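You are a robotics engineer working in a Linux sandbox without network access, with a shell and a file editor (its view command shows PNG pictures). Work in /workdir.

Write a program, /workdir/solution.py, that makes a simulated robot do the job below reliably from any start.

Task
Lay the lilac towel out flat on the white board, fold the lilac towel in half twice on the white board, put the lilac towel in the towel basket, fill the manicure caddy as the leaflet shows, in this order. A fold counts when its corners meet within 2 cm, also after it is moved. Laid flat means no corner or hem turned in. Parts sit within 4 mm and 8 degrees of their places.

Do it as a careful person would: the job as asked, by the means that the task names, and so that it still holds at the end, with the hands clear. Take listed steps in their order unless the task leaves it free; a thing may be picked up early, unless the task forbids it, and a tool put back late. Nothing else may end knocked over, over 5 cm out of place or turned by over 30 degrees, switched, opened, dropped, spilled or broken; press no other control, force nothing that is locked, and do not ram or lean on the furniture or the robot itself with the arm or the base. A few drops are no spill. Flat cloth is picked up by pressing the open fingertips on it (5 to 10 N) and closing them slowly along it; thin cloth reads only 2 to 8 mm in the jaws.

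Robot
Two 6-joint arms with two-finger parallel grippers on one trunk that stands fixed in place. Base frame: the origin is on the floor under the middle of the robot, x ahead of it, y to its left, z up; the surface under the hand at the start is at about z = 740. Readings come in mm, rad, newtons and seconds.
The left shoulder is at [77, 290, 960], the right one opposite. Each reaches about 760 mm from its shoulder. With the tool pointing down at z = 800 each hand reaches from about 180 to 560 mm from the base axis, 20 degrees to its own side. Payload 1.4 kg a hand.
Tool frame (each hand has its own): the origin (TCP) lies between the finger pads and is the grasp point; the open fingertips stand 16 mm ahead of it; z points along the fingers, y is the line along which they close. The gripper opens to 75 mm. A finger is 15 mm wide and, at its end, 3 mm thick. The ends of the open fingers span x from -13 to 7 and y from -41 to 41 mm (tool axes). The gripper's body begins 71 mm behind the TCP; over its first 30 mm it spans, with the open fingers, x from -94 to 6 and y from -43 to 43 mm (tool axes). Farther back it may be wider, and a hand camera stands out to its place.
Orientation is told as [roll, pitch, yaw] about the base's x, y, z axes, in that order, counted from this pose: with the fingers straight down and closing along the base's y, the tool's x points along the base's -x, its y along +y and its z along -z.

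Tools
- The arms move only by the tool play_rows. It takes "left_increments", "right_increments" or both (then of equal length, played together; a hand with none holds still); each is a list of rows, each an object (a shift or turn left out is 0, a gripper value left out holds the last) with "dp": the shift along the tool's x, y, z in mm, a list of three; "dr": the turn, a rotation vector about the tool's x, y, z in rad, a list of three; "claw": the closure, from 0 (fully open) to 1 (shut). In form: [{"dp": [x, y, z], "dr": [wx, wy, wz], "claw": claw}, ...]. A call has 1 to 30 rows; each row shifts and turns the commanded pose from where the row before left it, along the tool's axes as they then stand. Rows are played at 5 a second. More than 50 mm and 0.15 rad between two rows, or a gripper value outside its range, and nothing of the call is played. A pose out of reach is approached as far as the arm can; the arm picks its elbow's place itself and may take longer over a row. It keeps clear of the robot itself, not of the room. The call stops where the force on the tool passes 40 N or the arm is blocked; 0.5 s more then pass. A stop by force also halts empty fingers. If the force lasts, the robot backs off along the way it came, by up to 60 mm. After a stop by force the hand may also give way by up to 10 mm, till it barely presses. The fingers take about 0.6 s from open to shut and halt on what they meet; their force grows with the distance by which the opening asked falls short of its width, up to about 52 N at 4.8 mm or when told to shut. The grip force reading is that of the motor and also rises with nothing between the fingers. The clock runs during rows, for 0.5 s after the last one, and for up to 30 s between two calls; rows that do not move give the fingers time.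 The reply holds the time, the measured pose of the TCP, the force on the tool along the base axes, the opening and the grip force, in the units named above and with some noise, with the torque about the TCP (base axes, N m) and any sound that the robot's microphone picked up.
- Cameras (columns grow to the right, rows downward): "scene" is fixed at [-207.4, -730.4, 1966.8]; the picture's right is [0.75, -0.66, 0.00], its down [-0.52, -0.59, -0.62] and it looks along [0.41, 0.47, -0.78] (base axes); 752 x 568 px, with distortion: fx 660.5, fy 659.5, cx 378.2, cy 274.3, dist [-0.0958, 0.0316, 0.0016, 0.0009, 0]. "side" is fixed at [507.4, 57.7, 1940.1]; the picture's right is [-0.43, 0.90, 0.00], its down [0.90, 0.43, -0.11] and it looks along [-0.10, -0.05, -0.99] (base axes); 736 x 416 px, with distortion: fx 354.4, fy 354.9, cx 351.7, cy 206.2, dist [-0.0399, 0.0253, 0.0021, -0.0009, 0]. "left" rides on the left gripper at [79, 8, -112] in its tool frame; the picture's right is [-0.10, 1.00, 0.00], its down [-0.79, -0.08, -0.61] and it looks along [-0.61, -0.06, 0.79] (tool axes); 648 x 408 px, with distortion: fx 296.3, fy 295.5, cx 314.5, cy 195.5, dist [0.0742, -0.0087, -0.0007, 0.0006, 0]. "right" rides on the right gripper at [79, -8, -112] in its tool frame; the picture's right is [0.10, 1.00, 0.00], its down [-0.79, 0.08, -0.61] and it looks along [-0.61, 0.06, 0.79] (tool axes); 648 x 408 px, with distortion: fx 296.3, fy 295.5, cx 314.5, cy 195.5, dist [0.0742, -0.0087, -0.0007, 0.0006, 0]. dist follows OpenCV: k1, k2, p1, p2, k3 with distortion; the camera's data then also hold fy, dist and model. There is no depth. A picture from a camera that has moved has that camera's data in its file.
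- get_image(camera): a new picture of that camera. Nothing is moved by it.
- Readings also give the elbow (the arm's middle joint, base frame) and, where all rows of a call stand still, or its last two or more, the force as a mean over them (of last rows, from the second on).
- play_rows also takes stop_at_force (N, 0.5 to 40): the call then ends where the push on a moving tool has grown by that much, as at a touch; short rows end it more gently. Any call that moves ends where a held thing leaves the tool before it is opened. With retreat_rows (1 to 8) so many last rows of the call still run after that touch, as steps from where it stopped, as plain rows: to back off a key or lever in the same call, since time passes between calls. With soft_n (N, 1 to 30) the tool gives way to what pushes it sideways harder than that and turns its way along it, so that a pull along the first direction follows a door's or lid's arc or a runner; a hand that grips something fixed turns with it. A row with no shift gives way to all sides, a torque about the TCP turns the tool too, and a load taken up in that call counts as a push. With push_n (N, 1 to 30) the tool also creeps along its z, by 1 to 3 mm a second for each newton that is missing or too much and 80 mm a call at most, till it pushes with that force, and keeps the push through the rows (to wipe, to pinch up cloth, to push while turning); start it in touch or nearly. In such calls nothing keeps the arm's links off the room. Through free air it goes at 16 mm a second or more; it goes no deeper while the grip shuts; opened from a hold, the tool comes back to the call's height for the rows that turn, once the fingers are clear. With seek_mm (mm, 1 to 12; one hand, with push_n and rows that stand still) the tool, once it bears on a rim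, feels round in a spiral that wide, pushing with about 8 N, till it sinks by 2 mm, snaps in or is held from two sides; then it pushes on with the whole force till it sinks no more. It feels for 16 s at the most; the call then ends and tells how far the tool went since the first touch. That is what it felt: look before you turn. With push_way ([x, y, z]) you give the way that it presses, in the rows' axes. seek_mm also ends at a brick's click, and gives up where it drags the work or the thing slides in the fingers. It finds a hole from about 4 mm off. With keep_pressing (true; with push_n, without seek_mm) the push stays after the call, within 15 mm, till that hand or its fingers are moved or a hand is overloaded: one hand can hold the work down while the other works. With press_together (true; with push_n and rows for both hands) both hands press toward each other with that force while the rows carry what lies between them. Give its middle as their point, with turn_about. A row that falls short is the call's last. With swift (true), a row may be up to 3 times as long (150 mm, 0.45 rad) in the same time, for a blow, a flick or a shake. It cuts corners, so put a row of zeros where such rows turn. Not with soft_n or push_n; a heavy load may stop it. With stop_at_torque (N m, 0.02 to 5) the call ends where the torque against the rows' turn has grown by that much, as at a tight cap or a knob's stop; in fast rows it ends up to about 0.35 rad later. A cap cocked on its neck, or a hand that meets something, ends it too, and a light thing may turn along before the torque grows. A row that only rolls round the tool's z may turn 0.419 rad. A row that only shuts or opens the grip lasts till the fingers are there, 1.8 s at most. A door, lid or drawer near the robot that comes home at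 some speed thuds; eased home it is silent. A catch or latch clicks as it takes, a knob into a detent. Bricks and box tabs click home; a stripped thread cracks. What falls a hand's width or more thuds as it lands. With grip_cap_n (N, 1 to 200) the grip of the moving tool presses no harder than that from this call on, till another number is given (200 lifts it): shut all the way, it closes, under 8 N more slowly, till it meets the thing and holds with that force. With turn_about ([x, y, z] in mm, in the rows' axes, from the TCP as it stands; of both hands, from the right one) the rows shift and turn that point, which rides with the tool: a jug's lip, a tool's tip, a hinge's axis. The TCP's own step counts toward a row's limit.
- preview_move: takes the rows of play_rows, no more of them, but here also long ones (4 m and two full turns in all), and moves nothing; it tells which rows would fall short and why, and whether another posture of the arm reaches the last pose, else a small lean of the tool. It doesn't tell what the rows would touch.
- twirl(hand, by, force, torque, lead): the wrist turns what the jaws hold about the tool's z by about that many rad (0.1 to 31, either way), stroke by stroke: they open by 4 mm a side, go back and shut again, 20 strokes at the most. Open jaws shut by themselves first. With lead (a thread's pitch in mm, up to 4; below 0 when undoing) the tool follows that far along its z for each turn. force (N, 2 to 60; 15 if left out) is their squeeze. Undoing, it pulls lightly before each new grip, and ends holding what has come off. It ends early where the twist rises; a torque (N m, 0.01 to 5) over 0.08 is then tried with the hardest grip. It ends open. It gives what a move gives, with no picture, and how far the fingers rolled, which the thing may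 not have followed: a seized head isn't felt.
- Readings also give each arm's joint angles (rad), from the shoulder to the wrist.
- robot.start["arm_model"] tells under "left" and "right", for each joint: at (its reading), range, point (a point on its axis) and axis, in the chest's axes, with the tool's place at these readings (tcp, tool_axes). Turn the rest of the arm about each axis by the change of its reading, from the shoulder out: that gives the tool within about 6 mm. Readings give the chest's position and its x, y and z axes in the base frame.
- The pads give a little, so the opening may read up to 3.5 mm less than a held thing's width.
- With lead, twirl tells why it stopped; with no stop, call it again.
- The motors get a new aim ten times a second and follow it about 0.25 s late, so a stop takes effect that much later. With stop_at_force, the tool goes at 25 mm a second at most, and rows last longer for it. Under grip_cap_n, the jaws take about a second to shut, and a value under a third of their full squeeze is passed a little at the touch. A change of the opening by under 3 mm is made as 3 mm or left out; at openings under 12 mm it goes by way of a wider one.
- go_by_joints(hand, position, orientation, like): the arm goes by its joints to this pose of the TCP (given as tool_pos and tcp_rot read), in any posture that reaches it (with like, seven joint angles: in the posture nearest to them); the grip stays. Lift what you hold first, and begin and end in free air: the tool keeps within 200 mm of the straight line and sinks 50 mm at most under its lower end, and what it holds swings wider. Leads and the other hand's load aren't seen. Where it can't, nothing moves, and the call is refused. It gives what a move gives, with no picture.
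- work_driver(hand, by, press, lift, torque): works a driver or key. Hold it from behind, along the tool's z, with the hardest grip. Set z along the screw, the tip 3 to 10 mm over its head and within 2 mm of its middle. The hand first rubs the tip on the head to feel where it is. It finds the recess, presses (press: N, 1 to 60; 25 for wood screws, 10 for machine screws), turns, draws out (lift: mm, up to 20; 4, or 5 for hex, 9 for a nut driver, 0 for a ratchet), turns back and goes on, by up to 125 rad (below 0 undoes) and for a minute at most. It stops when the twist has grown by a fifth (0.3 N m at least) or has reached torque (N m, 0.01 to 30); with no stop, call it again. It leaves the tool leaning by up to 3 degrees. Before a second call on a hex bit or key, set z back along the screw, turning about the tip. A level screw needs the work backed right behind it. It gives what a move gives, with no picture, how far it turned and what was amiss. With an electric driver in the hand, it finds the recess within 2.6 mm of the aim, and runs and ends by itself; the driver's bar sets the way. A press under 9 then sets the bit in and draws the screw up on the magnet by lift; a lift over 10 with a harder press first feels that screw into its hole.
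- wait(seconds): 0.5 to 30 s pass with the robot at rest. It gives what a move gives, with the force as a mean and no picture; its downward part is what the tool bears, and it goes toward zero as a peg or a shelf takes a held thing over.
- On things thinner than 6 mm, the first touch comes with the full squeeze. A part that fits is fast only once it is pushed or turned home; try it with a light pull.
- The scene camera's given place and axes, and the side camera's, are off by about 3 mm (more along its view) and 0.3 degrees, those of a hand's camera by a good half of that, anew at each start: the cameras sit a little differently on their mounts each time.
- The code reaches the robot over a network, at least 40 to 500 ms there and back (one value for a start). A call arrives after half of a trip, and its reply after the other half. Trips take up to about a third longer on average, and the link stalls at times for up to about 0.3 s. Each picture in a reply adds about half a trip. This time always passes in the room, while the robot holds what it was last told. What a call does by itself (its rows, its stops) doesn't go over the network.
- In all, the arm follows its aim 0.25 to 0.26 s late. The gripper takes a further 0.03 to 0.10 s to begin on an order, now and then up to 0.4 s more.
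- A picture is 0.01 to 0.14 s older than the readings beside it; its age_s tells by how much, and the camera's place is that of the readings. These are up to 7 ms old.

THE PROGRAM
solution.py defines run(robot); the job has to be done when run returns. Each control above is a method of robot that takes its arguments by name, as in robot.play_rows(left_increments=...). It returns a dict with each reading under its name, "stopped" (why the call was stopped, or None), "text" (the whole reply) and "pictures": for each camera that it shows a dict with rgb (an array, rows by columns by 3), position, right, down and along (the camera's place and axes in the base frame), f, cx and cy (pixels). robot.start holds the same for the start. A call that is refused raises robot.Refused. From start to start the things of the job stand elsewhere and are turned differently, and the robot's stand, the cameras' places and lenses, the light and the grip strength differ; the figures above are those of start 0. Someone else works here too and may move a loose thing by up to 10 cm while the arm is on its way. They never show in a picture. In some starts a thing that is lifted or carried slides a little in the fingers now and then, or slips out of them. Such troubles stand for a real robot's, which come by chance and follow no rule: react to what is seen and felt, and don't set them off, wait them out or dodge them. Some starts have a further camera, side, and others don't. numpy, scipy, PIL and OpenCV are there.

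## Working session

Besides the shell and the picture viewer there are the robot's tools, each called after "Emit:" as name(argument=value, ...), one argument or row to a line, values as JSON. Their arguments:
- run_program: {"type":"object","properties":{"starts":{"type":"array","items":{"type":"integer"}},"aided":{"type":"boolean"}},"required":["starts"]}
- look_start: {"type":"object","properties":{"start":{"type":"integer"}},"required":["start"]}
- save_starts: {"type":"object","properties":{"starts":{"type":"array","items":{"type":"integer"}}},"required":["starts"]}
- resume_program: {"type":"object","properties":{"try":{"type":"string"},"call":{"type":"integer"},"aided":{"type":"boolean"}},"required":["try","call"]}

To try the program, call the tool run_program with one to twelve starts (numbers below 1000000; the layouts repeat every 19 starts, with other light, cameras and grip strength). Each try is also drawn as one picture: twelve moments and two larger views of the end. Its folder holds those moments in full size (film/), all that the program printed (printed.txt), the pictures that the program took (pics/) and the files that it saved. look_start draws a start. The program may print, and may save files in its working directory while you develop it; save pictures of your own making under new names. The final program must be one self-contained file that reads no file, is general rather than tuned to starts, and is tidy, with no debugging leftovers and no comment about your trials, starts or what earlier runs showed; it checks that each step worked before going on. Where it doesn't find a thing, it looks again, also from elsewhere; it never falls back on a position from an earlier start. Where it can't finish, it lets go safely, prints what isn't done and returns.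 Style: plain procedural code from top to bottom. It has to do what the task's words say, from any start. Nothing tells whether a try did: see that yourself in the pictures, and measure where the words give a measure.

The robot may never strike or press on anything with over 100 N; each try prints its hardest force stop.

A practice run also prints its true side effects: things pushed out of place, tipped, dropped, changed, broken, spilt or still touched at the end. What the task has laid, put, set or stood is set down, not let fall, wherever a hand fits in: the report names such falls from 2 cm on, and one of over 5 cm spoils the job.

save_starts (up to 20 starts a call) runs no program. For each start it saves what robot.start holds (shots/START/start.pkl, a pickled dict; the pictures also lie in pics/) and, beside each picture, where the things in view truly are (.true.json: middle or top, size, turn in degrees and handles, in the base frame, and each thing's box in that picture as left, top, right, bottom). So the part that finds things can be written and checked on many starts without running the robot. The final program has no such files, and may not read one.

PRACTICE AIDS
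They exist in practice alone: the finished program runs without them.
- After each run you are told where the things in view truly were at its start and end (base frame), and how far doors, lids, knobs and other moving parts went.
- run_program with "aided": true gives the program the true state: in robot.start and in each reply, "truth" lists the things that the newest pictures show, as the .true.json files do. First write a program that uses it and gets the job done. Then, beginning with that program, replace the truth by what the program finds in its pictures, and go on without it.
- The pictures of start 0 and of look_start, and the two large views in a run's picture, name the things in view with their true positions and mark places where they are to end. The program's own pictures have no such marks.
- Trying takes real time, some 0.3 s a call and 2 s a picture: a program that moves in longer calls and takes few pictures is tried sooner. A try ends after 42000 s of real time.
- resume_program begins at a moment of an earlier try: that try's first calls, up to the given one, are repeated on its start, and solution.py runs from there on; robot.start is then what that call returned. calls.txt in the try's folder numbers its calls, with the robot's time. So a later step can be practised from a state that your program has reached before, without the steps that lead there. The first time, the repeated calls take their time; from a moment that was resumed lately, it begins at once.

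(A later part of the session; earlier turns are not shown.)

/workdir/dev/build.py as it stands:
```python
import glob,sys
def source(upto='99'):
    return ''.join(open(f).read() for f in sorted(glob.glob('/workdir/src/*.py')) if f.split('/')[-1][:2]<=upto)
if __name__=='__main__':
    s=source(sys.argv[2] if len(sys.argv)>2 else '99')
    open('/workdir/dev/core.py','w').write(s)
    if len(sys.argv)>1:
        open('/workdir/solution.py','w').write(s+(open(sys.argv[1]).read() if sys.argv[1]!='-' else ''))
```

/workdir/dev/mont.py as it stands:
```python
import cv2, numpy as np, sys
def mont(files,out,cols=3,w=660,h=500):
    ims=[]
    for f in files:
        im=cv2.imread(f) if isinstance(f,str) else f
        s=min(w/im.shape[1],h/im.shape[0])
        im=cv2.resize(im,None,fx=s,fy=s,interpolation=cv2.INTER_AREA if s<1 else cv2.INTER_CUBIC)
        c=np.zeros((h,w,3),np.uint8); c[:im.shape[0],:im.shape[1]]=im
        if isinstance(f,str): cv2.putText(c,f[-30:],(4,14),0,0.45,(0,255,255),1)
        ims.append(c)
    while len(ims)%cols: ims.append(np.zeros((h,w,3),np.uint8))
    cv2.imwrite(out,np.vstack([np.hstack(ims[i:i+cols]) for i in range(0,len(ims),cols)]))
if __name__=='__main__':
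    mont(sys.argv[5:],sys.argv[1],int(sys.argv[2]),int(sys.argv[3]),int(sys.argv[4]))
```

```bash
cd /workdir; cat src/64_fold* src/90_run*; cat dev/rig.py; cat dev/e10.py; cat dev/show.sh dev/mk.sh
```

```text
# ---------------------------------------------------------------- folding the towel and putting it away

# Flat, halved and quartered: the sides along the board's x and y, and the height of the outline.
SHAPES = (((TOWEL_SHORT + 3, TOWEL_LONG + 3), CLOTH_Z), ((140.0, TOWEL_LONG), 753.0), ((143.0, 186.0), 762.0))

# In the second fold the inner ply runs ahead of the outer one; the first fold leaves it short by as much.
PLY_LEAD = {"left": -11.0, "right": 4.0}


def arc(begin, end, axes, shares):
    """Spots on the arch over which a hem is carried from begin to just above end."""
    rise = 0.4 * norm((end - begin)[:2]) * np.interp(shares, (0, 0.25, 0.5, 0.8, 1), (0, 0.68, 1, 0.55, 0.1))
    return [(begin + share * (end - begin) + up * UP, axes) for share, up in zip(shares, rise)]


def fold_over(st, targets, offsets, pulls, height, z):
    """Carry the pinched hems over to where they meet the target corners, as the cameras find those.

    offsets lead from each target to the fingertips' last place; pulls first draw the whole towel along.
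    A free hand takes the last look, from beyond the corner, where the lowest ply makes the outline.
    """
    grips = dict(st.grips)
    begins = {hand: grip.tip + at_height(pulls[hand], 0) for hand, grip in grips.items()}
    targets = {hand: targets[hand] + pulls[hand] for hand in grips}

    def arcs(*shares):
        return {hand: arc(begins[hand], at_height(targets[hand] + offsets[hand], BOARD_Z + height), grip.axes, shares)
                for hand, grip in grips.items()}

    if not carry(st, {hand: [(begins[hand] + at_height(15 * grip.inward, 50), grip.axes)] + arcs(0.3, 0.5)[hand]
                      for hand, grip in grips.items()}, 14):
        return False
    for within, shares in ((45, (0.8, 0.95)), (20, (1.0,))):
        for hand, grip in grips.items():
            view, level = look_at_board(st, hand), z
            if OTHER[hand] not in grips and shares[0] == 1:
                about = at_height(targets[hand] + 40 * grip.inward + rectangle((150, 190)), BOARD_Z)
                view, level = look_over(st, OTHER[hand], about, [], 300.0), CLOTH_Z + 2
                park(st, [OTHER[hand]])
            found = corner_near(towel_map(st, view, level), targets[hand], within)
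            if found is not None and unit(view.place - at_height(found, level))[2] > 0.6:
                targets[hand] = found
        if not carry(st, arcs(*shares), 12):
            return False
    settle(st, {hand: leaning(st, hand, *way[0], round_the_board(st)) for hand, way in arcs(1.0).items()}, 2.0, 2)
    return carry(st, {hand: [(at_height(targets[hand] + offsets[hand], BOARD_Z + height), grip.axes)] for hand, grip in grips.items()}, 8)


def fold_forward(st, corners):
    """Both hands lay the near hem on the far one, where they reach it well."""
    board, grips, hems = pose_of(st, "board"), {}, {}
    if local_to(board, (corners[0, "left"] + corners[1, "left"]) / 2)[1] > 197:
        return False
    for hand in HANDS:
        near, far = corners[0, hand], corners[1, hand]
        hems[hand] = unit(corners[0, OTHER[hand]] - near)
        grips[hand] = plan_pinch(st, hand, near + HEM_INSET * hems[hand], square_to(hems[hand], far - near), HEM_DEPTH, near)
    if None in grips.values():
        return False
    if not pinch(st, grips):
        lay_back(st)
        return True
    far_hem = max(500.0 - board[0], -24.0) + 8
    pull = min(far_hem - np.mean([local_to(board, corners[1, hand])[0] for hand in HANDS]), 0) * heading(board[2])
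    offsets = {}
    for hand, grip in grips.items():
        hem = unit(corners[1, OTHER[hand]] - corners[1, hand])
        offsets[hand] = ((grip.tip[:2] - grip.corner) @ hems[hand] - PLY_LEAD[hand]) * hem - (HEM_DEPTH - 2) * square_to(hem, grip.inward)
    if fold_over(st, {hand: corners[1, hand] for hand in HANDS}, offsets, {hand: pull for hand in HANDS}, 17, CLOTH_Z + 3):
        brush_out(st, grips["left"].inward)
    else:
        lay_back(st)
    return True


def fold_across(st, corners):
    """The left hand lays the left end on the right one."""
    hem = unit(corners[1, "right"] - corners[1, "left"])
    end = unit(corners[0, "left"] - corners[1, "left"])
    grip = plan_pinch(st, "left", corners[1, "left"] + 55 * end, hem, 55.0, corners[1, "left"], 6.0, 9.0)
    if grip is None:
        return False
    if not pinch(st, {"left": grip}, 9.0, 25.0):
        lay_back(st)
        return True
    back = square_to(hem, end)
    offset = ((grip.tip[:2] - grip.corner) @ back - 3) * back - 53 * hem
    left, right = local_to(pose_of(st, "board"), np.array([grip.edge, corners[1, "right"]]))[:, 1]
    out_of_reach = norm(corners[1, "right"] + offset - arm_base("left")[:2]) - 530
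    pull = -np.clip(max(out_of_reach, -170 - right), 0, BOARD_SIZE[1] / 2 + 35 - left) * hem
    if fold_over(st, {"left": corners[1, "right"]}, {"left": offset}, {"left": pull}, 30, SHAPES[1][1] + 3):
        let_go(st, ["left"], 45.0, -hem, ((0, 20), (45, 40), (60, 80)))
    else:
        lay_back(st)
    return True


def basket_in(st, view):
    """The basket's pose, or None: its wicker walls are rough and dark from foot to rim."""
    board, walls = pose_of(st, "board"), 1.0
    light = np.log(view.soft.sum(-1))
    for z in (BOARD_Z + 6, BASKET_RIM - 20, BASKET_RIM - 6):
        grid = level_grid(board[:2] - (330, 720), board[:2] + (300, -60), 2.0, z)
        pixels = project(view, grid)
        level = sample(light, pixels)
        rough = cv2.GaussianBlur(np.abs(level - cv2.medianBlur(level, 5)), (0, 0), 1.5)
        dark = np.log(0.5 * st.white.sum()) - cv2.GaussianBlur(level, (0, 0), 1.0)
        walls = np.minimum(walls, in_sight(view, pixels) * np.clip(np.minimum(rough / 0.012, 1 + dark / 0.2), 0, 1))
    fit, pose = best_rectangle(walls, grid, BASKET_SIZE, ((-15, -3, 1), (6, 22, -0.5), (-42, -26, -0.5)), np.radians(np.arange(-90, 90, 3)))
    st.flaws = fit
    return pose if fit > 0.33 else None


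def basket_points(pose):
    return placed(pose, level_grid((-160, -140), (161, 141), 40, BASKET_RIM).reshape(-1, 3))


def find_basket(st):
    """Look for the basket to the right of the board."""
    park(st, ["left"])
    views, st.basket = [], None
    for ahead, aside in ((-40, -390), (-40, -390), (60, -480), (-120, -480)):
        views.append(look_over(st, "right", basket_points([*placed(pose_of(st, "board"), [ahead, aside, 0])[:2], 0.0]), views))
        st.basket = basket_in(st, views[-1])
        if st.basket is not None:
            return
    raise GiveUp("the towel basket is not to be seen")


def put_away(st, corners):
    """The right hand takes the folded towel by its open end, so that its corners stay together, and lays it in the basket."""
    find_basket(st)
    end = corners[0, "right"] - corners[1, "right"]
    inward = square_to(end, corners[1, "left"] - corners[1, "right"])
    grip = plan_pinch(st, "right", corners[1, "right"] + 45 * unit(end), inward, 56.0, None, 15.0, 9.0, rock=1.6)
    if grip is None:
        return False
    move_folded(st, grip, SHAPES[2][0][1], st.basket, 0.0)
    return True


def move_folded(st, grip, size, pose, drag):
    length, inward = size - grip.depth + 10, at_height(grip.inward, 0)
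    if not pinch(st, {"right": grip}, 10.0, 45.0) or not carry(st, {"right": [(grip.tip + ahead * inward + up * UP, grip.axes)
                                                                              for ahead, up in ((0.3 * length, 0.7 * length), (0.7 * length, length + 80))]}, 16):
        lay_back(st)
        return
    way = at_height(heading(pose[2]), 0)
    axes = turned(grip, grip.inward, way)
    last = at_height(pose, BOARD_Z + 24) + way * (grip.depth - size / 2 - 5)
    spots = [(last + ahead * way + up * UP, axes) for ahead, up in ((length + drag, length + 70), (length + drag, length - 5),
                                                                  (0.65 * length + 0.6 * drag, 0.7 * length), (0.2 * length, 0.3 * length), (4, 14), (0, 0))]
    if carry(st, {"right": spots[:1]}, 22) and carry(st, {"right": spots[1:]}, 12):
        let_go(st, ["right"], 45.0, -way[:2], ((20, 6), (26, 30), (26, 80)))
    else:
        lay_back(st)


def in_basket(st):
    """Whether the towel lies within the basket, still in its folded shape."""
    views = []
    while len(views) < 3:
        views.append(look_over(st, "right", basket_points(st.basket), views))
        if as_rectangle(st, views[-1], *SHAPES[2], st.basket + [0, 0, np.pi / 2], BASKET_SIZE[::-1] - 8):
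            return True
    return False


def shape_of(st, towel, reached):
    """The towel's stage and corners, or None. Where a fold's outline does not fit, look again from elsewhere."""
    views = [towel.view]
    for hand in ("left", None):
        for stage in range(reached, -1, -1):
            corners = as_rectangle(st, views[-1], *SHAPES[stage], pose_of(st, "board"))
            if corners is not None:
                return stage, corners
        if hand and reached > 0:
            edge = outline(towel)[0][::8]
            points = at_height(np.r_[edge + 45 * unit(edge - edge.mean(0)), (edge + edge.mean(0)) / 2], CLOTH_Z)
            hand = "left" if edge[:, 1].mean() > 40 else "right"
            park(st, [OTHER[hand]])
            views.append(look_over(st, hand, points, views, 400.0))
    return None


def tend_towel(st):
    """Look at the towel and take the step that its shape calls for, till it lies folded in the basket."""
    steps, reached = (fold_forward, fold_across, put_away), 0
    for _ in range(30):
        towel = see_towel(st)
        note_white(st, [towel.view])
        stage, corners = shape_of(st, towel, reached) or (None, None)
        if corners is not None and steps[stage](st, corners):
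            if stage == 2 and in_basket(st):
                return
            reached, st.rounds, st.widest, st.hints = min(stage + 1, 2), 0, 0.0, []
        else:
            reached = 0
            open_up(st, towel)
    raise GiveUp("the towel does not get flat and folded")


# ---------------------------------------------------------------- the job

def start_state(robot):
    start = robot.start
    st = SimpleNamespace(robot=robot, reply=start, camera={}, aim={}, seen_at={}, adrift={hand: False for hand in HANDS})
    st.bottles, st.in_hand, st.white = leaflet_order(), None, np.array([220.0, 205.0, 185.0])
    st.grips, st.hints, st.missed, st.random = {}, [], np.zeros(2), np.random.default_rng(0)
    st.rounds, st.stale, st.widest, st.basket = 0, 0, 0.0, None
    st.belief = np.zeros(52)
    st.doubt = np.diag(np.r_[ARM_SIGMA, ARM_SIGMA, [100.0, 100.0, 1.0] * 2] ** 2)
    for hand in HANDS:
        place, axes = read_pose(start, hand)
        view = raw_view(hand, start["pictures"][hand] if hand in start.get("pictures", {})
                        else robot.get_image(camera=hand)["pictures"][hand])
        view.place, view.axes = axes.T @ (view.place - place), axes.T @ view.axes
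        st.camera[hand] = view
        st.aim[hand] = st.seen_at[hand] = joints_for(hand, place, axes)
    return st


def let_go_safely(st):
    """Put down whatever the hands hold and take them out of the way."""
    try:
        set_down(st)
        if st.in_hand is not None:
            bottle, plan = st.in_hand
            plan.put = plan.take
            stand_bottle(st, bottle, plan, bottle.foot)
        park(st, HANDS)
    except (GiveUp, st.robot.Refused) as trouble:
        print("The hands could not be cleared:", trouble)


def run(robot):
    st = start_state(robot)
    undone = ["flatten, fold and put away the towel", "fill the manicure caddy"]
    try:
        locate_board(st, [make_view(st, name, picture) for name, picture in robot.start["pictures"].items()])
        for step in (tend_towel, fill_caddy):
            step(st)
            park(st, HANDS)
            undone.pop(0)
        print("The towel lies folded in its basket and the caddy is filled.")
    except (GiveUp, robot.Refused) as trouble:
        print(f"Stopped: {trouble}. Not done: {'; '.join(undone)}.")
        let_go_safely(st)


# ======== experiment rig (development only)
import os, pickle, time, copy, traceback
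np.set_printoptions(precision=1, suppress=True, linewidth=200)
RUN = int(os.path.basename(os.getcwd()).split('_')[0]) if os.path.basename(os.getcwd())[0].isdigit() else int(os.environ.get('RUN', 0))
START = int(os.getcwd().split('_start')[-1].split('_')[0]) if '_start' in os.getcwd() else 0


class Logged:
    def __init__(self, robot):
        self.robot, self.start, self.Refused, self.log, self.st, self.truth, self.tag = robot, robot.start, robot.Refused, [], None, robot.start.get('truth'), ''
        self.known = {}
        self.t0 = time.time()
        self.note(robot.start)

    def note(self, r):
        for t in r.get('truth') or []:
            if 'centre' in t: self.known[t['name']] = t

    def __getattr__(self, name):
        def call(**kw):
            r = getattr(self.robot, name)(**kw)
            self.note(r)
            keep = {k: v for k, v in r.items() if k not in ('pictures', 'truth')}
            keep['pictures'] = {c: {k: v for k, v in p.items() if k != 'rgb'} for c, p in (r.get('pictures') or {}).items()}
            self.log.append(dict(n=len(self.log) + 1, call=name, kw=kw, tag=self.tag, r=keep, real=time.time() - self.t0, truth=dict(self.known),
                                 aim=dict(self.st.aim) if self.st else None, belief=self.st.belief.copy() if self.st else None,
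                                 doubt=self.st.doubt.astype(np.float32) if self.st and name == 'get_image' else None,
                                 seen_at=dict(self.st.seen_at) if self.st else None))
            if r.get('stopped') or 'out of reach' in r.get('text', ''):
                say("   !! call", len(self.log), self.tag, r.get('stopped'), [l for l in r['text'].split(chr(10)) if 'reach' in l])
            return r
        return call

    def save(self):
        pickle.dump(self.log, open('log.pkl', 'wb'))


def mine(st, p):
    """A true place in my frame (by the board)."""
    b = st.robot.known['white board']
    p = np.asarray(p, float)
    return placed(pose_of(st, 'board'), at_height(local_to(np.array([*b['centre'][:2], np.radians(b['yaw'] + 90)]), p), p[..., 2]))


def own_corners(st):
    return mine(st, st.robot.known['lilac towel']['own_corners'])


def tell(st, tag, hands=()):
    st.robot.tag = tag
    t = st.robot.known.get('lilac towel', {})
    s = '%s #%d t=%.0f real=%.0f open=%s' % (tag, len(st.robot.log), st.reply['t'], time.time() - st.robot.t0, t.get('lies_open'))
    for h in hands:
        p, R = pose_now(st, h)
        s += ' | %s %s w=%.1f F=%s' % (h[0], p, st.reply[h + '_grip_width'], st.reply[h + '_force'])
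        if t:
            c = (own_corners(st) - p) @ R
            k = norm(c).argmin()
            s += ' corner%d in tool %s' % (k, c[k])
    say(s)


def resumed(robot):
    """The state that an earlier try had at the call from which this one goes on."""
    import glob
    here = robot.start
    for d in sorted(glob.glob('/workdir/runs/*_start%d' % START) + glob.glob('/workdir/runs/*_start%d_*' % START), reverse=True):
        if not os.path.exists(d + '/log.pkl') or os.path.samefile(d, '.'): continue
        L = pickle.load(open(d + '/log.pkl', 'rb'))
        for i, l in enumerate(L):
            r = l['r']
            if 't' in r and abs(r['t'] - here['t']) < 0.6 and all(norm(np.subtract(r[h + '_tool_pos'], here[h + '_tool_pos'])) < 1.5 for h in HANDS):
                say('resumed from', d, l['n'], r['t'], here['t'])
                first = pickle.load(open(d + '/start.pkl', 'rb'))
                st = start_state(SimpleNamespace(start=first))
                shots = [e for e in L if e['doubt'] is not None]
                st.doubt = ([e for e in shots if e['n'] > l['n']] or shots[-1:])[0]['doubt'].astype(float)
                st.robot, st.reply, st.belief, st.aim, st.seen_at = robot, here, l['belief'].copy(), dict(l['aim']), dict(l['seen_at'])
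                robot.known = {**l['truth'], **robot.known}
                return st, first
    raise SystemExit('no such moment')


def experiment(robot, body):
    robot = Logged(robot)
    if robot.start['t'] > 0.5:
        st, first = resumed(robot)
    else:
        st, first = start_state(robot), robot.start
    robot.st = st
    pickle.dump({k: ({c: {**p, 'rgb': np.zeros(p['rgb'].shape, np.uint8)} for c, p in v.items() if c in HANDS} if k == 'pictures' else v) for k, v in first.items()}, open('start.pkl', 'wb'))
    try:
        body(st)
    except Exception:
        say(traceback.format_exc())
    finally:
        robot.save()


def say(*a):
    with open('res.txt', 'a') as f: print(*a, file=f)
print_ = print



DEPTH = [0]
def trace(name, after=None, before=None):
    """Log each call of a function of the program."""
    inner = globals()[name]
    def outer(st, *a, **k):
        n0, t0, tag = len(st.robot.log), st.reply['t'], st.robot.tag
        label = ' '.join([name] + [x if isinstance(x, str) else x.name for x in a if isinstance(x, str) or hasattr(x, 'socket')])
        st.robot.tag = label
        if before: say('  ' * DEPTH[0] + '> ' + label, before(st, *a, **k))
        DEPTH[0] += 1
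        try: r = inner(st, *a, **k)
        finally: DEPTH[0] -= 1; st.robot.tag = tag
        try: extra = after(st, r, *a, **k) if after else r
        except Exception as e: extra = 'log failed %r' % e
        if extra != 'quiet': say('  ' * DEPTH[0] + label, '#%d-%d t=%.0f+%.0f' % (n0, len(st.robot.log), t0, st.reply['t'] - t0), extra)
        if DEPTH[0] <= 1: st.robot.save()
        return r
    globals()[name] = outer


def ints(x): return np.round(x).astype(int).tolist()
def r1(x): return np.round(x, 1).tolist()
NAMES={'remover':'remover bottle','cuticle oil':'cuticle oil bottle','hand cream':'hand cream pot','base coat':'base coat bottle','red lacquer':'red lacquer bottle','plum lacquer':'plum lacquer bottle','top coat':'top coat bottle'}
def true_foot(st,b):
    t=st.robot.known[NAMES[b.name]]; return np.array([*t['centre'][:2],t['centre'][2]-b.height/2])
def true_hole(st,b):
    c=st.robot.known['manicure caddy']; return placed([*c['centre'][:2],np.radians(c['yaw'])],at_height(b.socket,CADDY_Z))
def rel(st,b): return r1(true_foot(st,b)-true_hole(st,b)), st.robot.known[NAMES[b.name]]['tilt']


def trace_bottles():
    trace('locate_board', lambda st, r, v: r1(pose_of(st, 'board')[:2] - st.robot.known['white board']['centre'][:2]))
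    trace('survey_kit', lambda st, r: (r1(pose_of(st, 'caddy')[:2] - mine(st, st.robot.known['manicure caddy']['centre'])[:2]),
          [None if b.foot is None else int(norm((b.foot - mine(st, true_foot(st, b)))[:2])) for b in st.bottles]))
    trace('take_bottle', lambda st, r, b, p, t: (r, 'hold', p.hold, 'lean %.2f tilt %.1f' % (np.arccos(-p.take[2, 2]), p.tilt), st.reply['left_grip_width'], st.reply['left_grip_force']))
    trace('look_with_bottle', lambda st, r, b, p, *a: (bool(r), 'mid', r1(held_pose(st, p)[0] + b.height / 2 * (held_pose(st, p)[1] - UP) - socket_of(st, b, CADDY_Z)), 'true', rel(st, b)))
    trace('release_bottle', lambda st, r, b, p: 'quiet', lambda st, b, p: (r1(held_pose(st, p)[0] - socket_of(st, b, CADDY_Z)), rel(st, b)))
    trace('seat_bottle', lambda st, r, b, p: (r, rel(st, b)))
    trace('stand_bottle', lambda st, r, b, *a: rel(st, b))
    trace('in_socket', lambda st, r, b, v: 'quiet' if r else (len(v), rel(st, b)))
    trace('fill_socket', lambda st, r, b: '')
    trace('fill_caddy', lambda st, r: [rel(st, b) for b in st.bottles])


def towel_truth(st): return st.robot.known.get('lilac towel', {})
def near_true(st, p):
    d = norm(own_corners(st)[:, :2] - np.asarray(p)[:2]); return '%d:%d' % (d.argmin(), d.min())
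def in_tool(st, h):
    p, R = pose_now(st, h); c = (own_corners(st) - p) @ R; k = norm(c).argmin()
    return '%s w%.1f c%d%s' % (h[0], st.reply[h + '_grip_width'], k, ints(c[k]))
def on_board(st): return [ints(at_height(local_to(pose_of(st, 'board'), c), c[2] - BOARD_Z)) for c in own_corners(st)]
def gaps(st):
    c = own_corners(st); d = norm(c[:, None, :2] - c[None, :, :2]); e = norm(c[:, None] - c[None])
    return 'pairs %s spread %d (3d %d)' % (sorted(ints(np.sort(d, 1)[:, 1])), d.max(), e.max())
def flaws(st): return {k: round(float(v), 1) for k, v in st.flaws.items() if v >= 0.9} if isinstance(getattr(st, 'flaws', 0), dict) else ''


class Late(Exception): pass


def trace_cloth(limit=1e9):
    def seen(st, r, *a):
        return 'open %s area %.2f' % (towel_truth(st).get('lies_open'), r.area / 100300), ['%.2f@%s' % (c.like, near_true(st, c.place)) for c in towel_corners(r) if c.like > 0.1]
    inner = globals()['see_towel']
    def limited(st, *a):
        if st.reply['t'] - st.robot.start['t'] > limit: raise Late()
        return inner(st, *a)
    globals()['see_towel'] = limited
    trace('see_towel', seen)
    trace('shape_of', lambda st, r, towel, reached: (r and r[0], flaws(st), on_board(st)) if r or reached or towel.area > 90000 else 'quiet')
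    trace('open_up', lambda st, r, t: 'quiet')
    trace('pinch', lambda st, r, grips, *a: (r, ['%s %.2f d%d' % (in_tool(st, h), getattr(g, 'sure', 1), g.depth) for h, g in grips.items()]))
    trace('draw_out', lambda st, r, h: (r, in_tool(st, h)))
    trace('second_corner', lambda st, r, h: r and '%.2f@%s' % (r.sure, near_true(st, r.edge)))
    trace('spread_out', lambda st, r: ('span %d' % r, [in_tool(st, h) for h in HANDS]))
    trace('lay_back', lambda st, r: '')
    trace('turn_round', lambda st, r, t, a: ('%.2f' % a, on_board(st)))
    trace('fold_over', lambda st, r, *a: (r, [in_tool(st, h) for h in st.grips], gaps(st)))
    for name in ('fold_forward', 'fold_across', 'put_away'): trace(name, lambda st, r, c: (r, gaps(st), on_board(st)))
    trace('find_basket', lambda st, r: ('fit %.2f' % st.flaws, r1(st.basket[:2] - mine(st, st.robot.known["towel basket"]['centre'])[:2])))
    trace('in_basket', lambda st, r: (r, flaws(st), gaps(st), ints(own_corners(st)[:, 2])))
    trace('tend_towel', lambda st, r: 'TOWEL DONE')
CAP = 700
trace_bottles(); trace_cloth(CAP - 130)
_put = put_away
COUNT = [0]
def about_mean(st):
    c = own_corners(st); l = local_to(pose_of(st, 'board'), c); return l - l.mean(0), c[:, 2] - BOARD_Z
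def box_corners(st):
    park(st, ['left']); b = pose_of(st, 'board')
    m = own_corners(st).mean(0)[:2] + turn(2, b[2])[:2, :2] @ (-70, 90)
    view = look_over(st, 'right', at_height(m + level_grid((-130, -150), (131, 151), 65, 0)[..., :2].reshape(-1, 2), CLOTH_Z), [], 380.0)
    c = as_rectangle(st, view, *SHAPES[2], b); ok = (c is not None, flaws(st))
    if c is None:
        box = cv2.boxPoints(cv2.minAreaRect(outline(towel_map(st, view, SHAPES[2][1]))[0].astype(np.float32))).astype(float)
        l = local_to(b, box); c = dict(zip(((1, "left"), (0, "left"), (0, "right"), (1, "right")), box[[(l @ w).argmax() for w in rectangle((2, 2))]]))
    return c, ok
def variant(st, n, c):
    a, b, o, inset, size, yaw = ((c[1, 'right'], c[0, 'right'], c[1, 'left'], 45, 186., np.pi / 2), (c[1, 'left'], c[0, 'left'], c[1, 'right'], 70, 186., -np.pi / 2),
                                 (c[0, 'right'], c[0, 'left'], c[1, 'right'], 85, 143., 0.0))[n]
    return plan_pinch(st, 'right', a + inset * unit(b - a), square_to(b - a, o - a), 56.0, None, 15.0, 9.0, rock=1.6), size, yaw
def put_away(st, corners):
    while st.reply['t'] < CAP - 85:
        n = (START + COUNT[0]) % 3; COUNT[0] += 1; b = pose_of(st, 'board')
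        before = about_mean(st); g0 = gaps(st)
        grip, size, yaw = variant(st, n, corners)
        if grip is None:
            say('  no plan', n)
            if COUNT[0] > 20: break
            continue
        m = local_to(b, np.mean(list(corners.values()), 0)); m[1] = np.clip(m[1], -70, -30); m[0] = np.clip(m[0], 420 - b[0], 470 - b[0])
        n0 = len(st.robot.log)
        move_folded(st, grip, size, np.array([*placed(b, [*m, 0])[:2], b[2] + yaw]), 0.0)
        corners, ok = box_corners(st); after = about_mean(st); order = np.argsort(before[1])
        say('TRIAL', 'ABC'[n], '#%d' % n0, g0[g0.index('spread'):], '->', gaps(st)[gaps(st).index('spread'):], 'was', ints(before[0][order]), 'd', ints((after[0] - before[0])[order]), 'z', ints(before[1][order]), ints(after[1][order]), ok)
        st.robot.save()
        if norm(after[0]).max() > 30:
            if st.reply['t'] > CAP - 300: raise GiveUp('spoilt')
            return False
    return _put(st, corners)
_fs = fill_socket
def fill_socket(st, b):
    if st.reply['t'] > CAP - 20: raise Late()
    return _fs(st, b)
def bottles(st):
    park(st, HANDS)
    try: fill_caddy(st)
    except (Late, GiveUp) as e: say('bottles stopped', repr(e))
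    park(st, HANDS)
def body(st):
    locate_board(st, [make_view(st, n, p) for n, p in st.robot.start['pictures'].items()])
    if START % 19 in (13, 17): bottles(st)
    try: tend_towel(st)
    except (Late, GiveUp) as e: say('cloth stopped', repr(e))
    park(st, HANDS)
    if START % 19 not in (13, 17) and st.reply['t'] < CAP - 100: bottles(st)
def run(robot): experiment(robot, body)
#!/bin/sh
# show.sh RUN starts...
r=$1; shift
for k in "$@"; do echo "== $k"; sed -e 's/np.True_/T/; s/np.False_/F/; s/True/T/g; s/False/F/g; s/see_towel/SEE/; s/second_corner/2nd/; s/draw_out/draw/; s/spread_out/spread/; s/array//g' /workdir/runs/${r}_start$k/res.txt | tr -d "'" | sed 's/, /,/g; s/^ *//; s/ t=\([0-9]*\)+[0-9]*/ \1/' | grep -v "^locate\|^fold_over\|^find_basket\|^draw.*(T" | cut -c1-150; done
#!/bin/bash
# mk.sh experiment.py : solution.py = src + rig + experiment
cd /workdir; cat dev/rig.py "$@" > /tmp/extra.py; python3 dev/build.py /tmp/extra.py; python3 -m py_compile solution.py
```

```bash
cd /workdir; sh dev/show.sh 017 116 118 130 | grep -v "bottle\|socket\|survey" | cut -c1-140
```

```text
== 116
SEE #0-3 0 (open 0.31 area 0.37,[])
pinch #3-11 5 (T,[r w2.4 c2[10,4,47] 0.09 d45])
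2nd left #13-15 31 0.45@0:4
pinch #15-23 34 (T,[l w5.8 c0[-2,-2,-6] 0.45 d45])
spread #23-30 50 (span 345,[l w5.8 c0[-4,-2,-2],r w2.4 c2[70,-47,-7]])
SEE #32-35 79 (open 0.53 area 0.54,[0.78@2:3,0.14@0:105,0.13@0:12,0.48@1:3])
pinch #35-43 86 (T,[l w5.4 c1[4,-3,-4] 0.48 d39,r w5.5 c2[10,4,10] 0.78 d39])
spread #43-50 100 (span 251,[l w5.1 c1[0,-5,-3],r w5.2 c2[8,3,7]])
SEE #52-55 131 (open 0.98 area 0.99,[0.70@3:2,0.59@2:4,0.80@1:3,0.80@0:2])
shape_of #55-55 140 (None,{size: 4.7,off: 1.2},[[-136,100,3],[221,79,0],[218,-187,0],[-142,-175,9]])
pinch #55-63 140 (T,[l w3.9 c0[43,25,9] 1.00 d39,r w3.8 c2[-41,-23,16] 1.00 d39])
turn_round #63-64 154 (-1.54,[[103,169,11],[119,-172,4],[-122,-176,22],[-160,159,9]])
SEE #66-69 164 (open 0.96 area 0.98,[0.53@2:3,0.76@1:6,0.90@0:2,0.44@3:4])
shape_of #69-69 173 (0,{},[[113,179,3],[119,-173,4],[-143,-190,3],[-160,159,9]])
pinch #69-78 173 (T,[l w5.5 c3[11,-1,-12] 1.00 d39,r w5.1 c2[19,4,11] 1.00 d39])
fold_forward #69-90 173 (T,pairs [7,7,14,14] spread 365 (3d 366),[[100,184,3],[113,-177,3],[119,-181,16],[105,171,8]])
SEE #90-93 211 (open 0.51 area 0.52,[0.78@2:11,0.55@0:8,0.40@0:131])
shape_of #93-93 218 (1,{},[[100,184,3],[113,-177,3],[119,-181,16],[105,171,8]])
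pinch #93-101 218 (T,[l w7.5 c0[-32,9,24] 1.00 d55])
fold_across #93-114 218 (T,pairs [7,7,7,7] spread 76 (3d 79),[[117,-84,29],[117,-156,3],[123,-160,8],[121,-89,32]])
SEE #114-117 260 (open 0.26 area 0.30,[0.15@3:51,0.51@0:116])
shape_of #117-119 266 (None,{area: 15.9,size: 9.5},[[117,-84,29],[117,-156,3],[123,-160,8],[121,-89,32]])
pinch #119-122 270 (F,[l w52.4 c0[-32,-76,83] 0.51 d45])
lay_back #122-122 279 
SEE #122-125 279 (open 0.26 area 0.31,[0.18@3:62,0.40@0:124])
pinch #125-133 286 (T,[l w8.4 c0[-50,-22,44] 0.40 d45])
2nd right #135-137 313 None
SEE #140-143 327 (open 0.28 area 0.36,[0.52@0:1])
pinch #143-151 331 (T,[l w7.0 c3[-43,39,52] 0.45 d45])
2nd right #154-156 364 0.45@1:126
pinch #156-163 367 (T,[r w4.6 c1[67,-62,37] 0.45 d45])
spread #163-169 381 (span 250,[l w4.3 c0[-69,11,53],r w4.5 c2[-3,78,9]])
SEE #171-174 410 (open 0.39 area 0.41,[0.13@1:3])
pinch #174-182 419 (T,[r w4.2 c2[74,24,-4] 0.55 d45])
2nd left #184-186 450 None
SEE #189-192 459 (open 0.36 area 0.42,[0.13@3:66,0.12@0:57])
pinch #192-201 465 (T,[l w4.6 c3[45,-14,40] 0.45 d45])
2nd right #204-206 499 0.57@2:1
pinch #206-213 502 (T,[r w3.6 c2[7,-2,12] 0.57 d45])
spread #213-219 517 (span 299,[l w4.3 c0[-42,-34,-1],r w3.3 c2[5,1,8]])
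SEE #221-224 549 (open 0.41 area 0.45,[0.10@0:69,0.21@3:4])
pinch #224-232 557 (T,[r w6.9 c2[35,-1,-13] 0.55 d45])
2nd left #234-236 582 0.30@3:0
pinch #236-244 585 (T,[l w5.5 c3[7,-2,7] 0.30 d45])
spread #244-250 600 (span 289,[l w5.4 c3[4,-2,7],r w6.3 c2[26,-3,-20]])
cloth stopped Late()
== 118
SEE #0-3 0 (open 0.31 area 0.36,[0.13@2:69])
pinch #3-11 6 (T,[r w3.3 c2[7,-2,49] 0.13 d45])
2nd left #13-15 34 0.63@0:1
pinch #15-22 37 (T,[l w2.8 c0[2,1,13] 0.63 d45])
spread #22-30 52 (span 396,[l w2.4 c0[-4,-3,13],r w3.2 c2[54,-58,-3]])
2nd right #32-34 80 0.33@1:19
pinch #34-41 84 (T,[r w4.1 c1[22,4,10] 0.33 d39])
spread #41-48 98 (span 340,[l w2.4 c0[0,-4,13],r w4.1 c1[19,3,7]])
SEE #50-53 130 (open 1.0 area 1.03,[0.70@2:1,0.75@1:5,0.86@0:10,0.63@3:1])
shape_of #53-53 137 (0,{},[[139,178,9],[162,-183,7],[-112,-202,3],[-137,164,3]])
pinch #53-62 137 (T,[l w5.0 c3[-9,0,21] 1.00 d39,r w5.2 c2[18,2,14] 1.00 d39])
fold_forward #53-74 137 (T,pairs [4,4,16,16] spread 367 (3d 367),[[118,175,9],[135,-189,6],[132,-192,17],[120,159,19]])
SEE #74-77 179 (open 0.53 area 0.53,[0.73@1:7,0.22@0:17,0.34@0:131])
shape_of #77-77 187 (1,{},[[118,175,9],[135,-189,6],[132,-192,17],[120,159,19]])
pinch #77-86 187 (T,[l w6.3 c0[-32,20,20] 1.00 d55])
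fold_across #77-99 187 (T,pairs [4,4,6,7] spread 11 (3d 20),[[130,-169,22],[136,-172,3],[134,-176,8],[130,-180,12]])
SEE #99-102 233 (open 0.27 area 0.28,[0.48@0:184])
shape_of #102-102 240 (2,{},[[130,-169,22],[136,-172,3],[134,-176,8],[130,-180,12]])
pinch #102-110 240 (T,[r w3.5 c0[-85,-103,82] 1.00 d56])
TRIAL B #102 spread 11 (3d 20) -> spread 93 (3d 102) was [[4,2],[1,-2],[-3,-6],[-2,5]] d [[18,16],[-20,-1],[-45,-8],[47,-7]] z [3,8,12,22] [
pinch #117-120 282 (F,[l w52.2 c0[-72,-140,80] 0.48 d45])
lay_back #120-120 291 
SEE #120-123 291 (open 0.22 area 0.23,[0.31@1:156])
pinch #123-131 298 (T,[l w6.4 c1[-21,-81,71] 0.31 d45])
2nd right #133-135 328 None
SEE #138-141 339 (open 0.39 area 0.42,[0.14@0:5,0.35@0:164,0.10@3:111])
pinch #141-149 344 (T,[l w7.0 c3[-88,7,47] 0.10 d45])
2nd right #152-154 380 None
SEE #157-160 391 (open 0.4 area 0.41,[0.16@3:87,0.39@3:4])
pinch #160-168 398 (T,[l w6.6 c1[1,-4,10] 0.45 d45])
2nd right #172-174 436 0.45@3:32
pinch #174-182 439 (T,[r w4.5 c3[-21,-4,29] 0.45 d45])
spread #182-192 456 (span 381,[l w6.4 c1[-3,0,8],r w4.3 c3[-21,3,26]])
2nd right #194-196 492 0.02@2:6
pinch #196-204 496 (T,[r w3.9 c2[6,3,13] 0.02 d45])
spread #204-210 513 (span 225,[l w6.3 c1[-3,-3,9],r w3.7 c2[3,-1,11]])
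SEE #212-215 539 (open 0.75 area 0.79,[0.32@2:8,0.75@0:0,0.69@3:2])
pinch #215-223 548 (T,[l w5.0 c0[13,1,3] 0.75 d39,r w4.0 c3[11,2,12] 0.69 d39])
spread #223-230 565 (span 261,[l w4.7 c0[12,-1,1],r w3.9 c3[8,-1,9]])
cloth stopped Late()
== 130
SEE #0-3 0 (open 0.32 area 0.34,[0.26@2:66])
pinch #3-11 6 (T,[r w7.6 c2[-34,1,54] 0.07 d45])
2nd left #13-15 32 0.45@0:6
pinch #15-23 35 (T,[l w5.6 c0[4,0,9] 0.45 d45])
spread #23-29 50 (span 315,[l w3.6 c0[0,5,9],r w7.4 c2[-6,-18,27]])
SEE #31-34 76 (open 0.52 area 0.53,[0.20@3:0,0.67@1:1])
pinch #34-42 84 (T,[l w6.8 c1[-2,-5,7] 0.67 d45])
2nd right #45-47 119 0.76@3:1
pinch #47-54 123 (T,[r w6.0 c3[7,-1,7] 0.76 d45])
spread #54-66 136 (span 445,[l w2.0 c1[2,-5,0],r w2.4 c3[12,0,4]])
2nd right #68-70 175 0.77@0:18
pinch #70-77 179 (T,[r w4.0 c0[20,4,14] 0.77 d39])
cloth stopped GiveUp(the arm does not get there)
!! call 83  stopped in row 19 (left hand): the force on the tool passed its limit at 41 N (the readings are from after the stop); the comman
!! call 84  stopped in row 8 (left hand): the force on the tool passed its limit at 46 N (the readings are from after the stop); the command
```

```bash
cd /workdir; cat dev/t40.py; cat dev/t48.py; cat dev/t47.py | head -40; cat dev/load.py; grep -n "fold_over" runs/017_start116/res.txt
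```

```text
from load import *
# corners in the tool frame during a stretch of calls: t40.py RUN START hand a b
run,k,h,a,b=sys.argv[1],int(sys.argv[2]),sys.argv[3],int(sys.argv[4]),int(sys.argv[5])
T=Try(f'/workdir/runs/{run}_start{k}'); st=T.st
for i in range(a-1,b):
    l=T.L[i]
    if 't' not in l['r']: continue
    st.belief=l['belief']; st.seen_at=l['seen_at']; st.reply=l['r']; c=T.corners(i); tip=tip_now(st,h); R=pose_now(st,h)[1]
    print(k,i+1,l['tag'][:9],'tip',np.int32(tip),'z',np.round(R[:,2],2).tolist(),'w%.0f'%l['r'][h+'_grip_width'],[np.int32(np.round(p-tip)).tolist() for p in c])
from load import *
ims=[]
for k,n in [a.split(':') for a in sys.argv[2:]]:
    T=Try(f'/workdir/runs/{sys.argv[1]}_start{k}'); st=T.st
    for j in [m for m in T.shots if int(n.split('-')[0])<=m+1<=int(n.split('-')[-1])]:
        v=T.view(j); im=v.rgb[:,:,::-1].copy(); B=pose_of(st,'board'); tb=T.L[j]['truth']['white board']
        for p in placed(B,at_height(np.concatenate([np.linspace(a,b,20) for a,b in zip(rectangle(BOARD_SIZE),np.roll(rectangle(BOARD_SIZE),-1,0))]),745)): cv2.circle(im,tuple(np.int32(project(v,p))),2,(255,0,0),-1)
        tw=towel_map(st,v); e,real=outline(tw)
        for p,r in zip(e[::3],real[::3]): cv2.circle(im,tuple(np.int32(project(v,at_height(p,748)))),1,(0,200,0) if r else (0,0,255),-1)
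        cv2.putText(im,'%s #%d'%(k,j+1),(3,24),0,0.8,(0,0,200),2); ims.append(im)
        print(k,j+1,v.name,np.round(B[:2]-tb['centre'][:2]),'%.1f'%(np.degrees(B[2])-90-tb['yaw']),np.round(v.place))
mont(ims,'/workdir/v/m1.png',4,372,234)
from load import *
# ortho views of the towel after a given step: t47.py RUN tag [starts]
run,tag=sys.argv[1:3]; ims=[]
ds=[f'/workdir/runs/{run}_start{k}' for k in sys.argv[3:]] or sorted(glob.glob(f'/workdir/runs/{run}_start*'))
for d in ds:
    T=Try(d); st=T.st; L=T.L
    for i,l in enumerate(L):
        if l['tag']=='see_towel' and L[i-1]['tag']==tag:
            j=[m for m in T.shots if m>i]
            if not j: continue
            j=j[0]; v=T.view(j); c=T.corners(j); m=c.mean(0)[:2]
            m=m+([-50,0] if tag=='fold_forward' else [-55,80])
            im,f=ortho(v,m,755,1.0,(110,210) if tag=='fold_forward' else (110,135))
            g=im.astype(np.float32); g=np.clip((g-np.median(g[80:140,100:170].reshape(-1,3),0))*1.8+150,0,255).astype(np.uint8)
            for p in c: cv2.circle(g,tuple(np.int32(f(p))),1,(0,160,0),-1)
            cv2.putText(g,'%d #%d'%(T.k,j+1),(3,210),0,0.5,(0,0,200),1); ims.append(g)
h,w=ims[0].shape[:2]; mont(ims,'/workdir/v/m1.png',3 if tag=='fold_forward' else 5,w,h)
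# rebuild views from a try's log
import sys,pickle,glob,json,os; sys.path.insert(0,'/workdir/dev')
from core import *
from mont import mont
np.set_printoptions(precision=1,suppress=True,linewidth=200)
class Try:
    def __init__(s,d):
        s.d=d; s.L=pickle.load(open(d+'/log.pkl','rb')); k=int(d.rstrip('/').split('_start')[-1]); s.k=k
        pics={c:s.picture('%s/pics/000_%s.png'%(d,c)) for c in ('left','right','scene','side') if os.path.exists('%s/pics/000_%s.png'%(d,c))}
        if os.path.exists(d+'/start.pkl'): start=pickle.load(open(d+'/start.pkl','rb'))
        else: start=pickle.load(open(f'/workdir/shots/{k}/start.pkl','rb'))
        s.start=start; s.st=start_state(SimpleNamespace(start=start))
        files=sorted(glob.glob(d+'/pics/*.png'),key=lambda f:int(os.path.basename(f).split('_')[0])); files=[f for f in files if not os.path.basename(f).startswith('000')]
        s.shots=[i for i,l in enumerate(s.L) if l['call']=='get_image']
        s.file=dict(zip(s.shots,files))
    def picture(s,f):
        p=json.load(open(f[:-4]+'.json')); p['rgb']=cv2.imread(f)[:,:,::-1].copy(); return p
    def view(s,i):
        """view of log entry i, with the calibration as it was after that picture"""
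        l=s.L[i]; st=s.st; nxt=s.L[min(i+1,len(s.L)-1)]
        st.reply=[e['r'] for e in s.L[:i] if 't' in e['r']][-1] if any('t' in e['r'] for e in s.L[:i]) else s.start
        st.belief=nxt['belief'].copy(); st.seen_at=dict(nxt['seen_at']); st.doubt=l['doubt'].astype(float); st.aim=dict(l['aim'])
        c=l['kw']['camera']; p=dict(l['r']['pictures'][c]); p['rgb']=cv2.imread(s.file[i])[:,:,::-1].copy()
        v=make_view(st,c,p)
        if i==len(s.L)-1 and c in HANDS: v=register(st,v,'board',board_edges,(28,12,5,3),40) or v
        return v
    def mine(s,i,p):
        b=s.L[i]['truth']['white board']; p=np.asarray(p,float)
        return placed(pose_of(s.st,'board'),at_height(local_to(np.array([*b['centre'][:2],np.radians(b['yaw']+90)]),p),p[...,2]))
    def corners(s,i): return s.mine(i,s.L[i]['truth']['lilac towel']['own_corners'])
def ortho(v,B,z=748,step=1.0,half=(240,280)):
    g=level_grid(B[:2]-half,B[:2]+half,step,z); px=project(v,g)
    im=sample(v.rgb,px)[...,::-1]*(0.5+0.5*in_sight(v,px))[...,None]
    return np.ascontiguousarray(im[::-1,::-1]).astype(np.uint8), (lambda p: np.stack([g[-1,-1,1]-np.asarray(p)[...,1],g[-1,-1,0]-np.asarray(p)[...,0]],-1)/step)
18:    fold_over #78-88 t=188+14 (True, ['l w5.5 c3[7, -1, -12]', 'r w5.1 c2[20, 4, 8]'], 'pairs [39, 39, 49, 49] spread 368 (3d 369)')
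23:    fold_over #101-112 t=235+20 (True, ['l w7.3 c0[-26, 15, 28]'], 'pairs [7, 7, 7, 7] spread 74 (3d 84)')
```

```bash
cd /workdir/dev; python3 t40.py 017 116 left 99 115; python3 t48.py 017 116:101-117
```

```text
116 99 pinch tip [460 210 747] z [0.15, -0.08, -0.99] w64 [[48, 26, 1], [64, -335, 1], [70, -339, 14], [53, 13, 6]]
116 100 pinch tip [462 183 749] z [0.14, -0.09, -0.99] w8 [[38, 10, -1], [64, -303, -1], [69, -306, 11], [44, 12, 15]]
116 101 pinch tip [460 183 776] z [0.14, -0.09, -0.99] w8 [[36, 11, -4], [65, -303, -29], [71, -306, -17], [43, 12, 13]]
116 102 fold_over tip [467  88 865] z [0.14, -0.09, -0.99] w8 [[36, 12, -4], [61, -193, -118], [67, -195, -106], [43, 13, 13]]
116 104 fold_over tip [478 -43 796] z [0.26, -0.16, -0.95] w7 [[32, 15, -8], [50, -60, -49], [56, -64, -38], [40, 16, 18]]
116 106 fold_over tip [478 -42 795] z [0.26, -0.16, -0.95] w7 [[32, 14, -8], [50, -61, -48], [56, -65, -37], [40, 14, 19]]
116 108 fold_over tip [479 -41 795] z [0.26, -0.16, -0.95] w7 [[32, 14, -8], [50, -61, -48], [56, -64, -37], [40, 14, 18]]
116 109 fold_over tip [480 -45 781] z [0.29, -0.18, -0.94] w7 [[32, 14, -8], [48, -57, -34], [54, -60, -28], [39, 15, 19]]
116 110 fold_over tip [483 -48 784] z [0.3, -0.19, -0.94] w7 [[32, 14, -7], [45, -54, -36], [51, -57, -29], [39, 15, 20]]
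116 111 fold_over tip [484 -46 784] z [0.3, -0.19, -0.93] w7 [[30, 12, -9], [45, -56, -37], [51, -59, -30], [37, 14, 18]]
116 112 fold_over tip [483 -49 774] z [0.3, -0.19, -0.93] w7 [[32, 16, -5], [45, -54, -26], [51, -57, -21], [39, 16, 21]]
116 113 fold_acro tip [484 -50 774] z [0.3, -0.2, -0.93] w45 [[41, 24, -1], [45, -52, -27], [51, -56, -22], [46, 19, 2]]
116 114 fold_acro tip [480   8 852] z [0.3, -0.19, -0.93] w45 [[47, -39, -78], [49, -111, -104], [55, -115, -99], [52, -44, -75]]
116 115 see_towel tip [289 328 975] z [0.25, 0.0, -0.97] w45 [[238, -359, -202], [240, -431, -228], [246, -435, -223], [243, -364, -199]]
116 103 left [ 2. -1.] -0.5 [375. 103. 980.]
116 105 left [ 2. -1.] -0.5 [373. -21. 899.]
116 107 right [ 2. -1.] -0.4 [ 415. -224.  995.]
116 117 right [ 3. -1.] -0.4 [ 201. -329. 1165.]
```

View /workdir/v/m1.png

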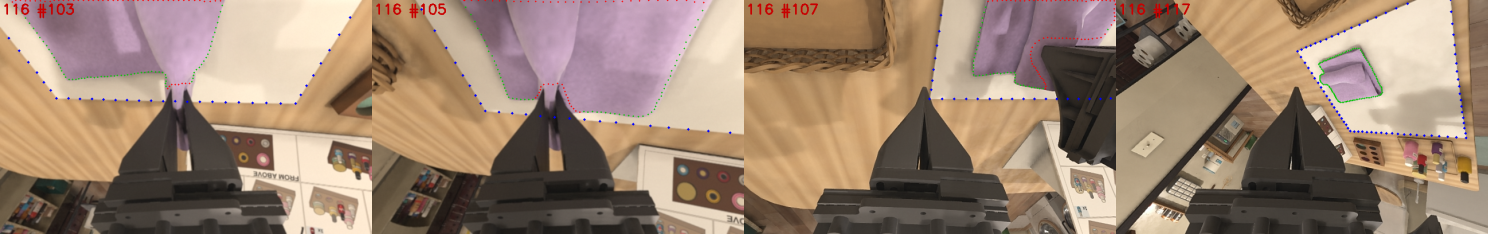

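```bash
cd /workdir/dev; python3 t40.py 017 118 left 83 99; grep -h "fold_across" ../runs/01[5-7]_start*/res.txt | grep -o "spread [0-9]*" | awk '{printf "%s ", $2}'; echo; for d in ../runs/01[4-7]_start*; do grep -B2 "^ *fold_across" $d/res.txt | grep "pinch\|fold_across" | sed "s/^ */$(basename $d) /" | tr -d "'" | sed 's/, /,/g' | awk '{ if ($2=="pinch") p=$6" "$7; else print $1,p,$7,$8,$9}' ; done
```

```text
118 83 pinch tip [449 235 751] z [0.15, -0.08, -0.99] w64 [[48, 22, 2], [70, -342, -1], [67, -345, 10], [50, 6, 12]]
118 84 pinch tip [448 237 749] z [0.14, -0.08, -0.99] w64 [[49, 20, 4], [71, -344, 1], [68, -347, 12], [51, 4, 14]]
118 85 pinch tip [447 209 750] z [0.14, -0.09, -0.99] w7 [[36, 25, 2], [74, -305, 0], [71, -309, 11], [48, 6, 38]]
118 86 pinch tip [446 211 780] z [0.14, -0.09, -0.99] w6 [[35, 22, -1], [74, -307, -29], [71, -311, -18], [47, 3, 36]]
118 87 fold_over tip [452  98 868] z [0.15, -0.08, -0.99] w6 [[37, 22, -1], [69, -188, -118], [66, -192, -107], [46, 4, 36]]
118 89 fold_over tip [457 -32 796] z [0.15, -0.08, -0.99] w6 [[36, 24, -1], [63, -57, -46], [60, -61, -35], [46, 5, 36]]
118 91 fold_over tip [457 -31 795] z [0.14, -0.08, -0.99] w6 [[37, 22, 1], [63, -58, -44], [60, -62, -33], [46, 4, 38]]
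118 93 fold_over tip [457 -31 795] z [0.15, -0.08, -0.99] w6 [[36, 22, 1], [63, -58, -44], [60, -62, -33], [46, 4, 38]]
118 94 fold_over tip [463 -37 781] z [0.18, -0.11, -0.98] w6 [[36, 23, 0], [57, -52, -32], [55, -56, -22], [45, 6, 37]]
118 95 fold_over tip [465 -39 784] z [0.19, -0.11, -0.97] w6 [[36, 23, 0], [56, -51, -34], [53, -54, -24], [44, 6, 37]]
118 96 fold_over tip [463 -38 783] z [0.18, -0.11, -0.98] w6 [[37, 23, 0], [58, -52, -34], [56, -55, -23], [45, 6, 38]]
118 97 fold_over tip [465 -39 774] z [0.19, -0.11, -0.97] w6 [[37, 22, 1], [56, -51, -26], [53, -54, -17], [44, 5, 38]]
118 98 fold_acro tip [465 -39 772] z [0.19, -0.12, -0.97] w45 [[39, 3, 34], [55, -49, -22], [52, -52, -12], [40, -14, 37]]
118 99 fold_acro tip [461  22 848] z [0.19, -0.11, -0.98] w45 [[53, -108, -81], [59, -111, -100], [57, -115, -95], [53, -119, -91]]
16 19 17 17 14 17 12 9 17 13 12 14 18 16 14 13 19 20 76 15 11 11 12 17 12 19 14 
014_start57 w7.4 c3[-48,5,-2] spread 17 (3d
014_start60 w7.2 c1[-41,30,18] spread 13 (3d
014_start62 w10.6 c3[-30,4,-4] spread 30 (3d
014_start63  spread 360 (3d
014_start65 w8.1 c3[-46,18,7] spread 18 (3d
014_start67  spread 362 (3d
014_start69 w7.4 c3[-47,6,-2] spread 18 (3d
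014_start72 w6.0 c3[-31,18,21] spread 13 (3d
014_start73 w7.5 c0[-37,21,20] spread 17 (3d
015_start76 w8.0 c3[-33,12,25] spread 16 (3d
015_start77 w7.6 c0[-43,2,-10] spread 19 (3d
015_start79 w6.8 c3[-28,16,33] spread 17 (3d
015_start80 w7.0 c3[-32,10,19] spread 17 (3d
015_start83 w6.1 c3[-29,18,22] spread 14 (3d
015_start84 w8.2 c3[-45,9,5] spread 17 (3d
015_start93 w12.6 c3[-32,24,14] spread 12 (3d
015_start94 w7.0 c0[-28,13,20] spread 9 (3d
016_start100 w11.4 c3[-41,4,-3] spread 17 (3d
016_start103 w6.7 c0[-31,12,21] spread 13 (3d
016_start104 w6.4 c3[-31,16,25] spread 12 (3d
016_start110 w7.0 c0[-35,18,18] spread 14 (3d
016_start112 w6.5 c1[-37,23,10] spread 18 (3d
016_start96 w6.5 c0[-29,21,19] spread 16 (3d
016_start98 w7.4 c3[-30,25,17] spread 14 (3d
016_start99 w6.5 c0[-26,23,9] spread 13 (3d
017_start114 w8.0 c3[-40,21,26] spread 19 (3d
017_start115 w6.1 c3[-38,6,10] spread 20 (3d
017_start116 w7.5 c0[-32,9,24] spread 76 (3d
017_start117 w7.6 c2[-36,21,18] spread 15 (3d
017_start118 w6.3 c0[-32,20,20] spread 11 (3d
017_start119 w7.0 c3[-33,10,19] spread 11 (3d
017_start120 w6.6 c3[-25,19,28] spread 12 (3d
017_start121 w7.1 c0[-33,23,19] spread 17 (3d
017_start121 w6.2 c0[-34,21,21] spread 12 (3d
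017_start126 w6.5 c0[-30,19,16] spread 19 (3d
017_start127 w6.6 c0[-32,22,15] spread 14 (3d
```

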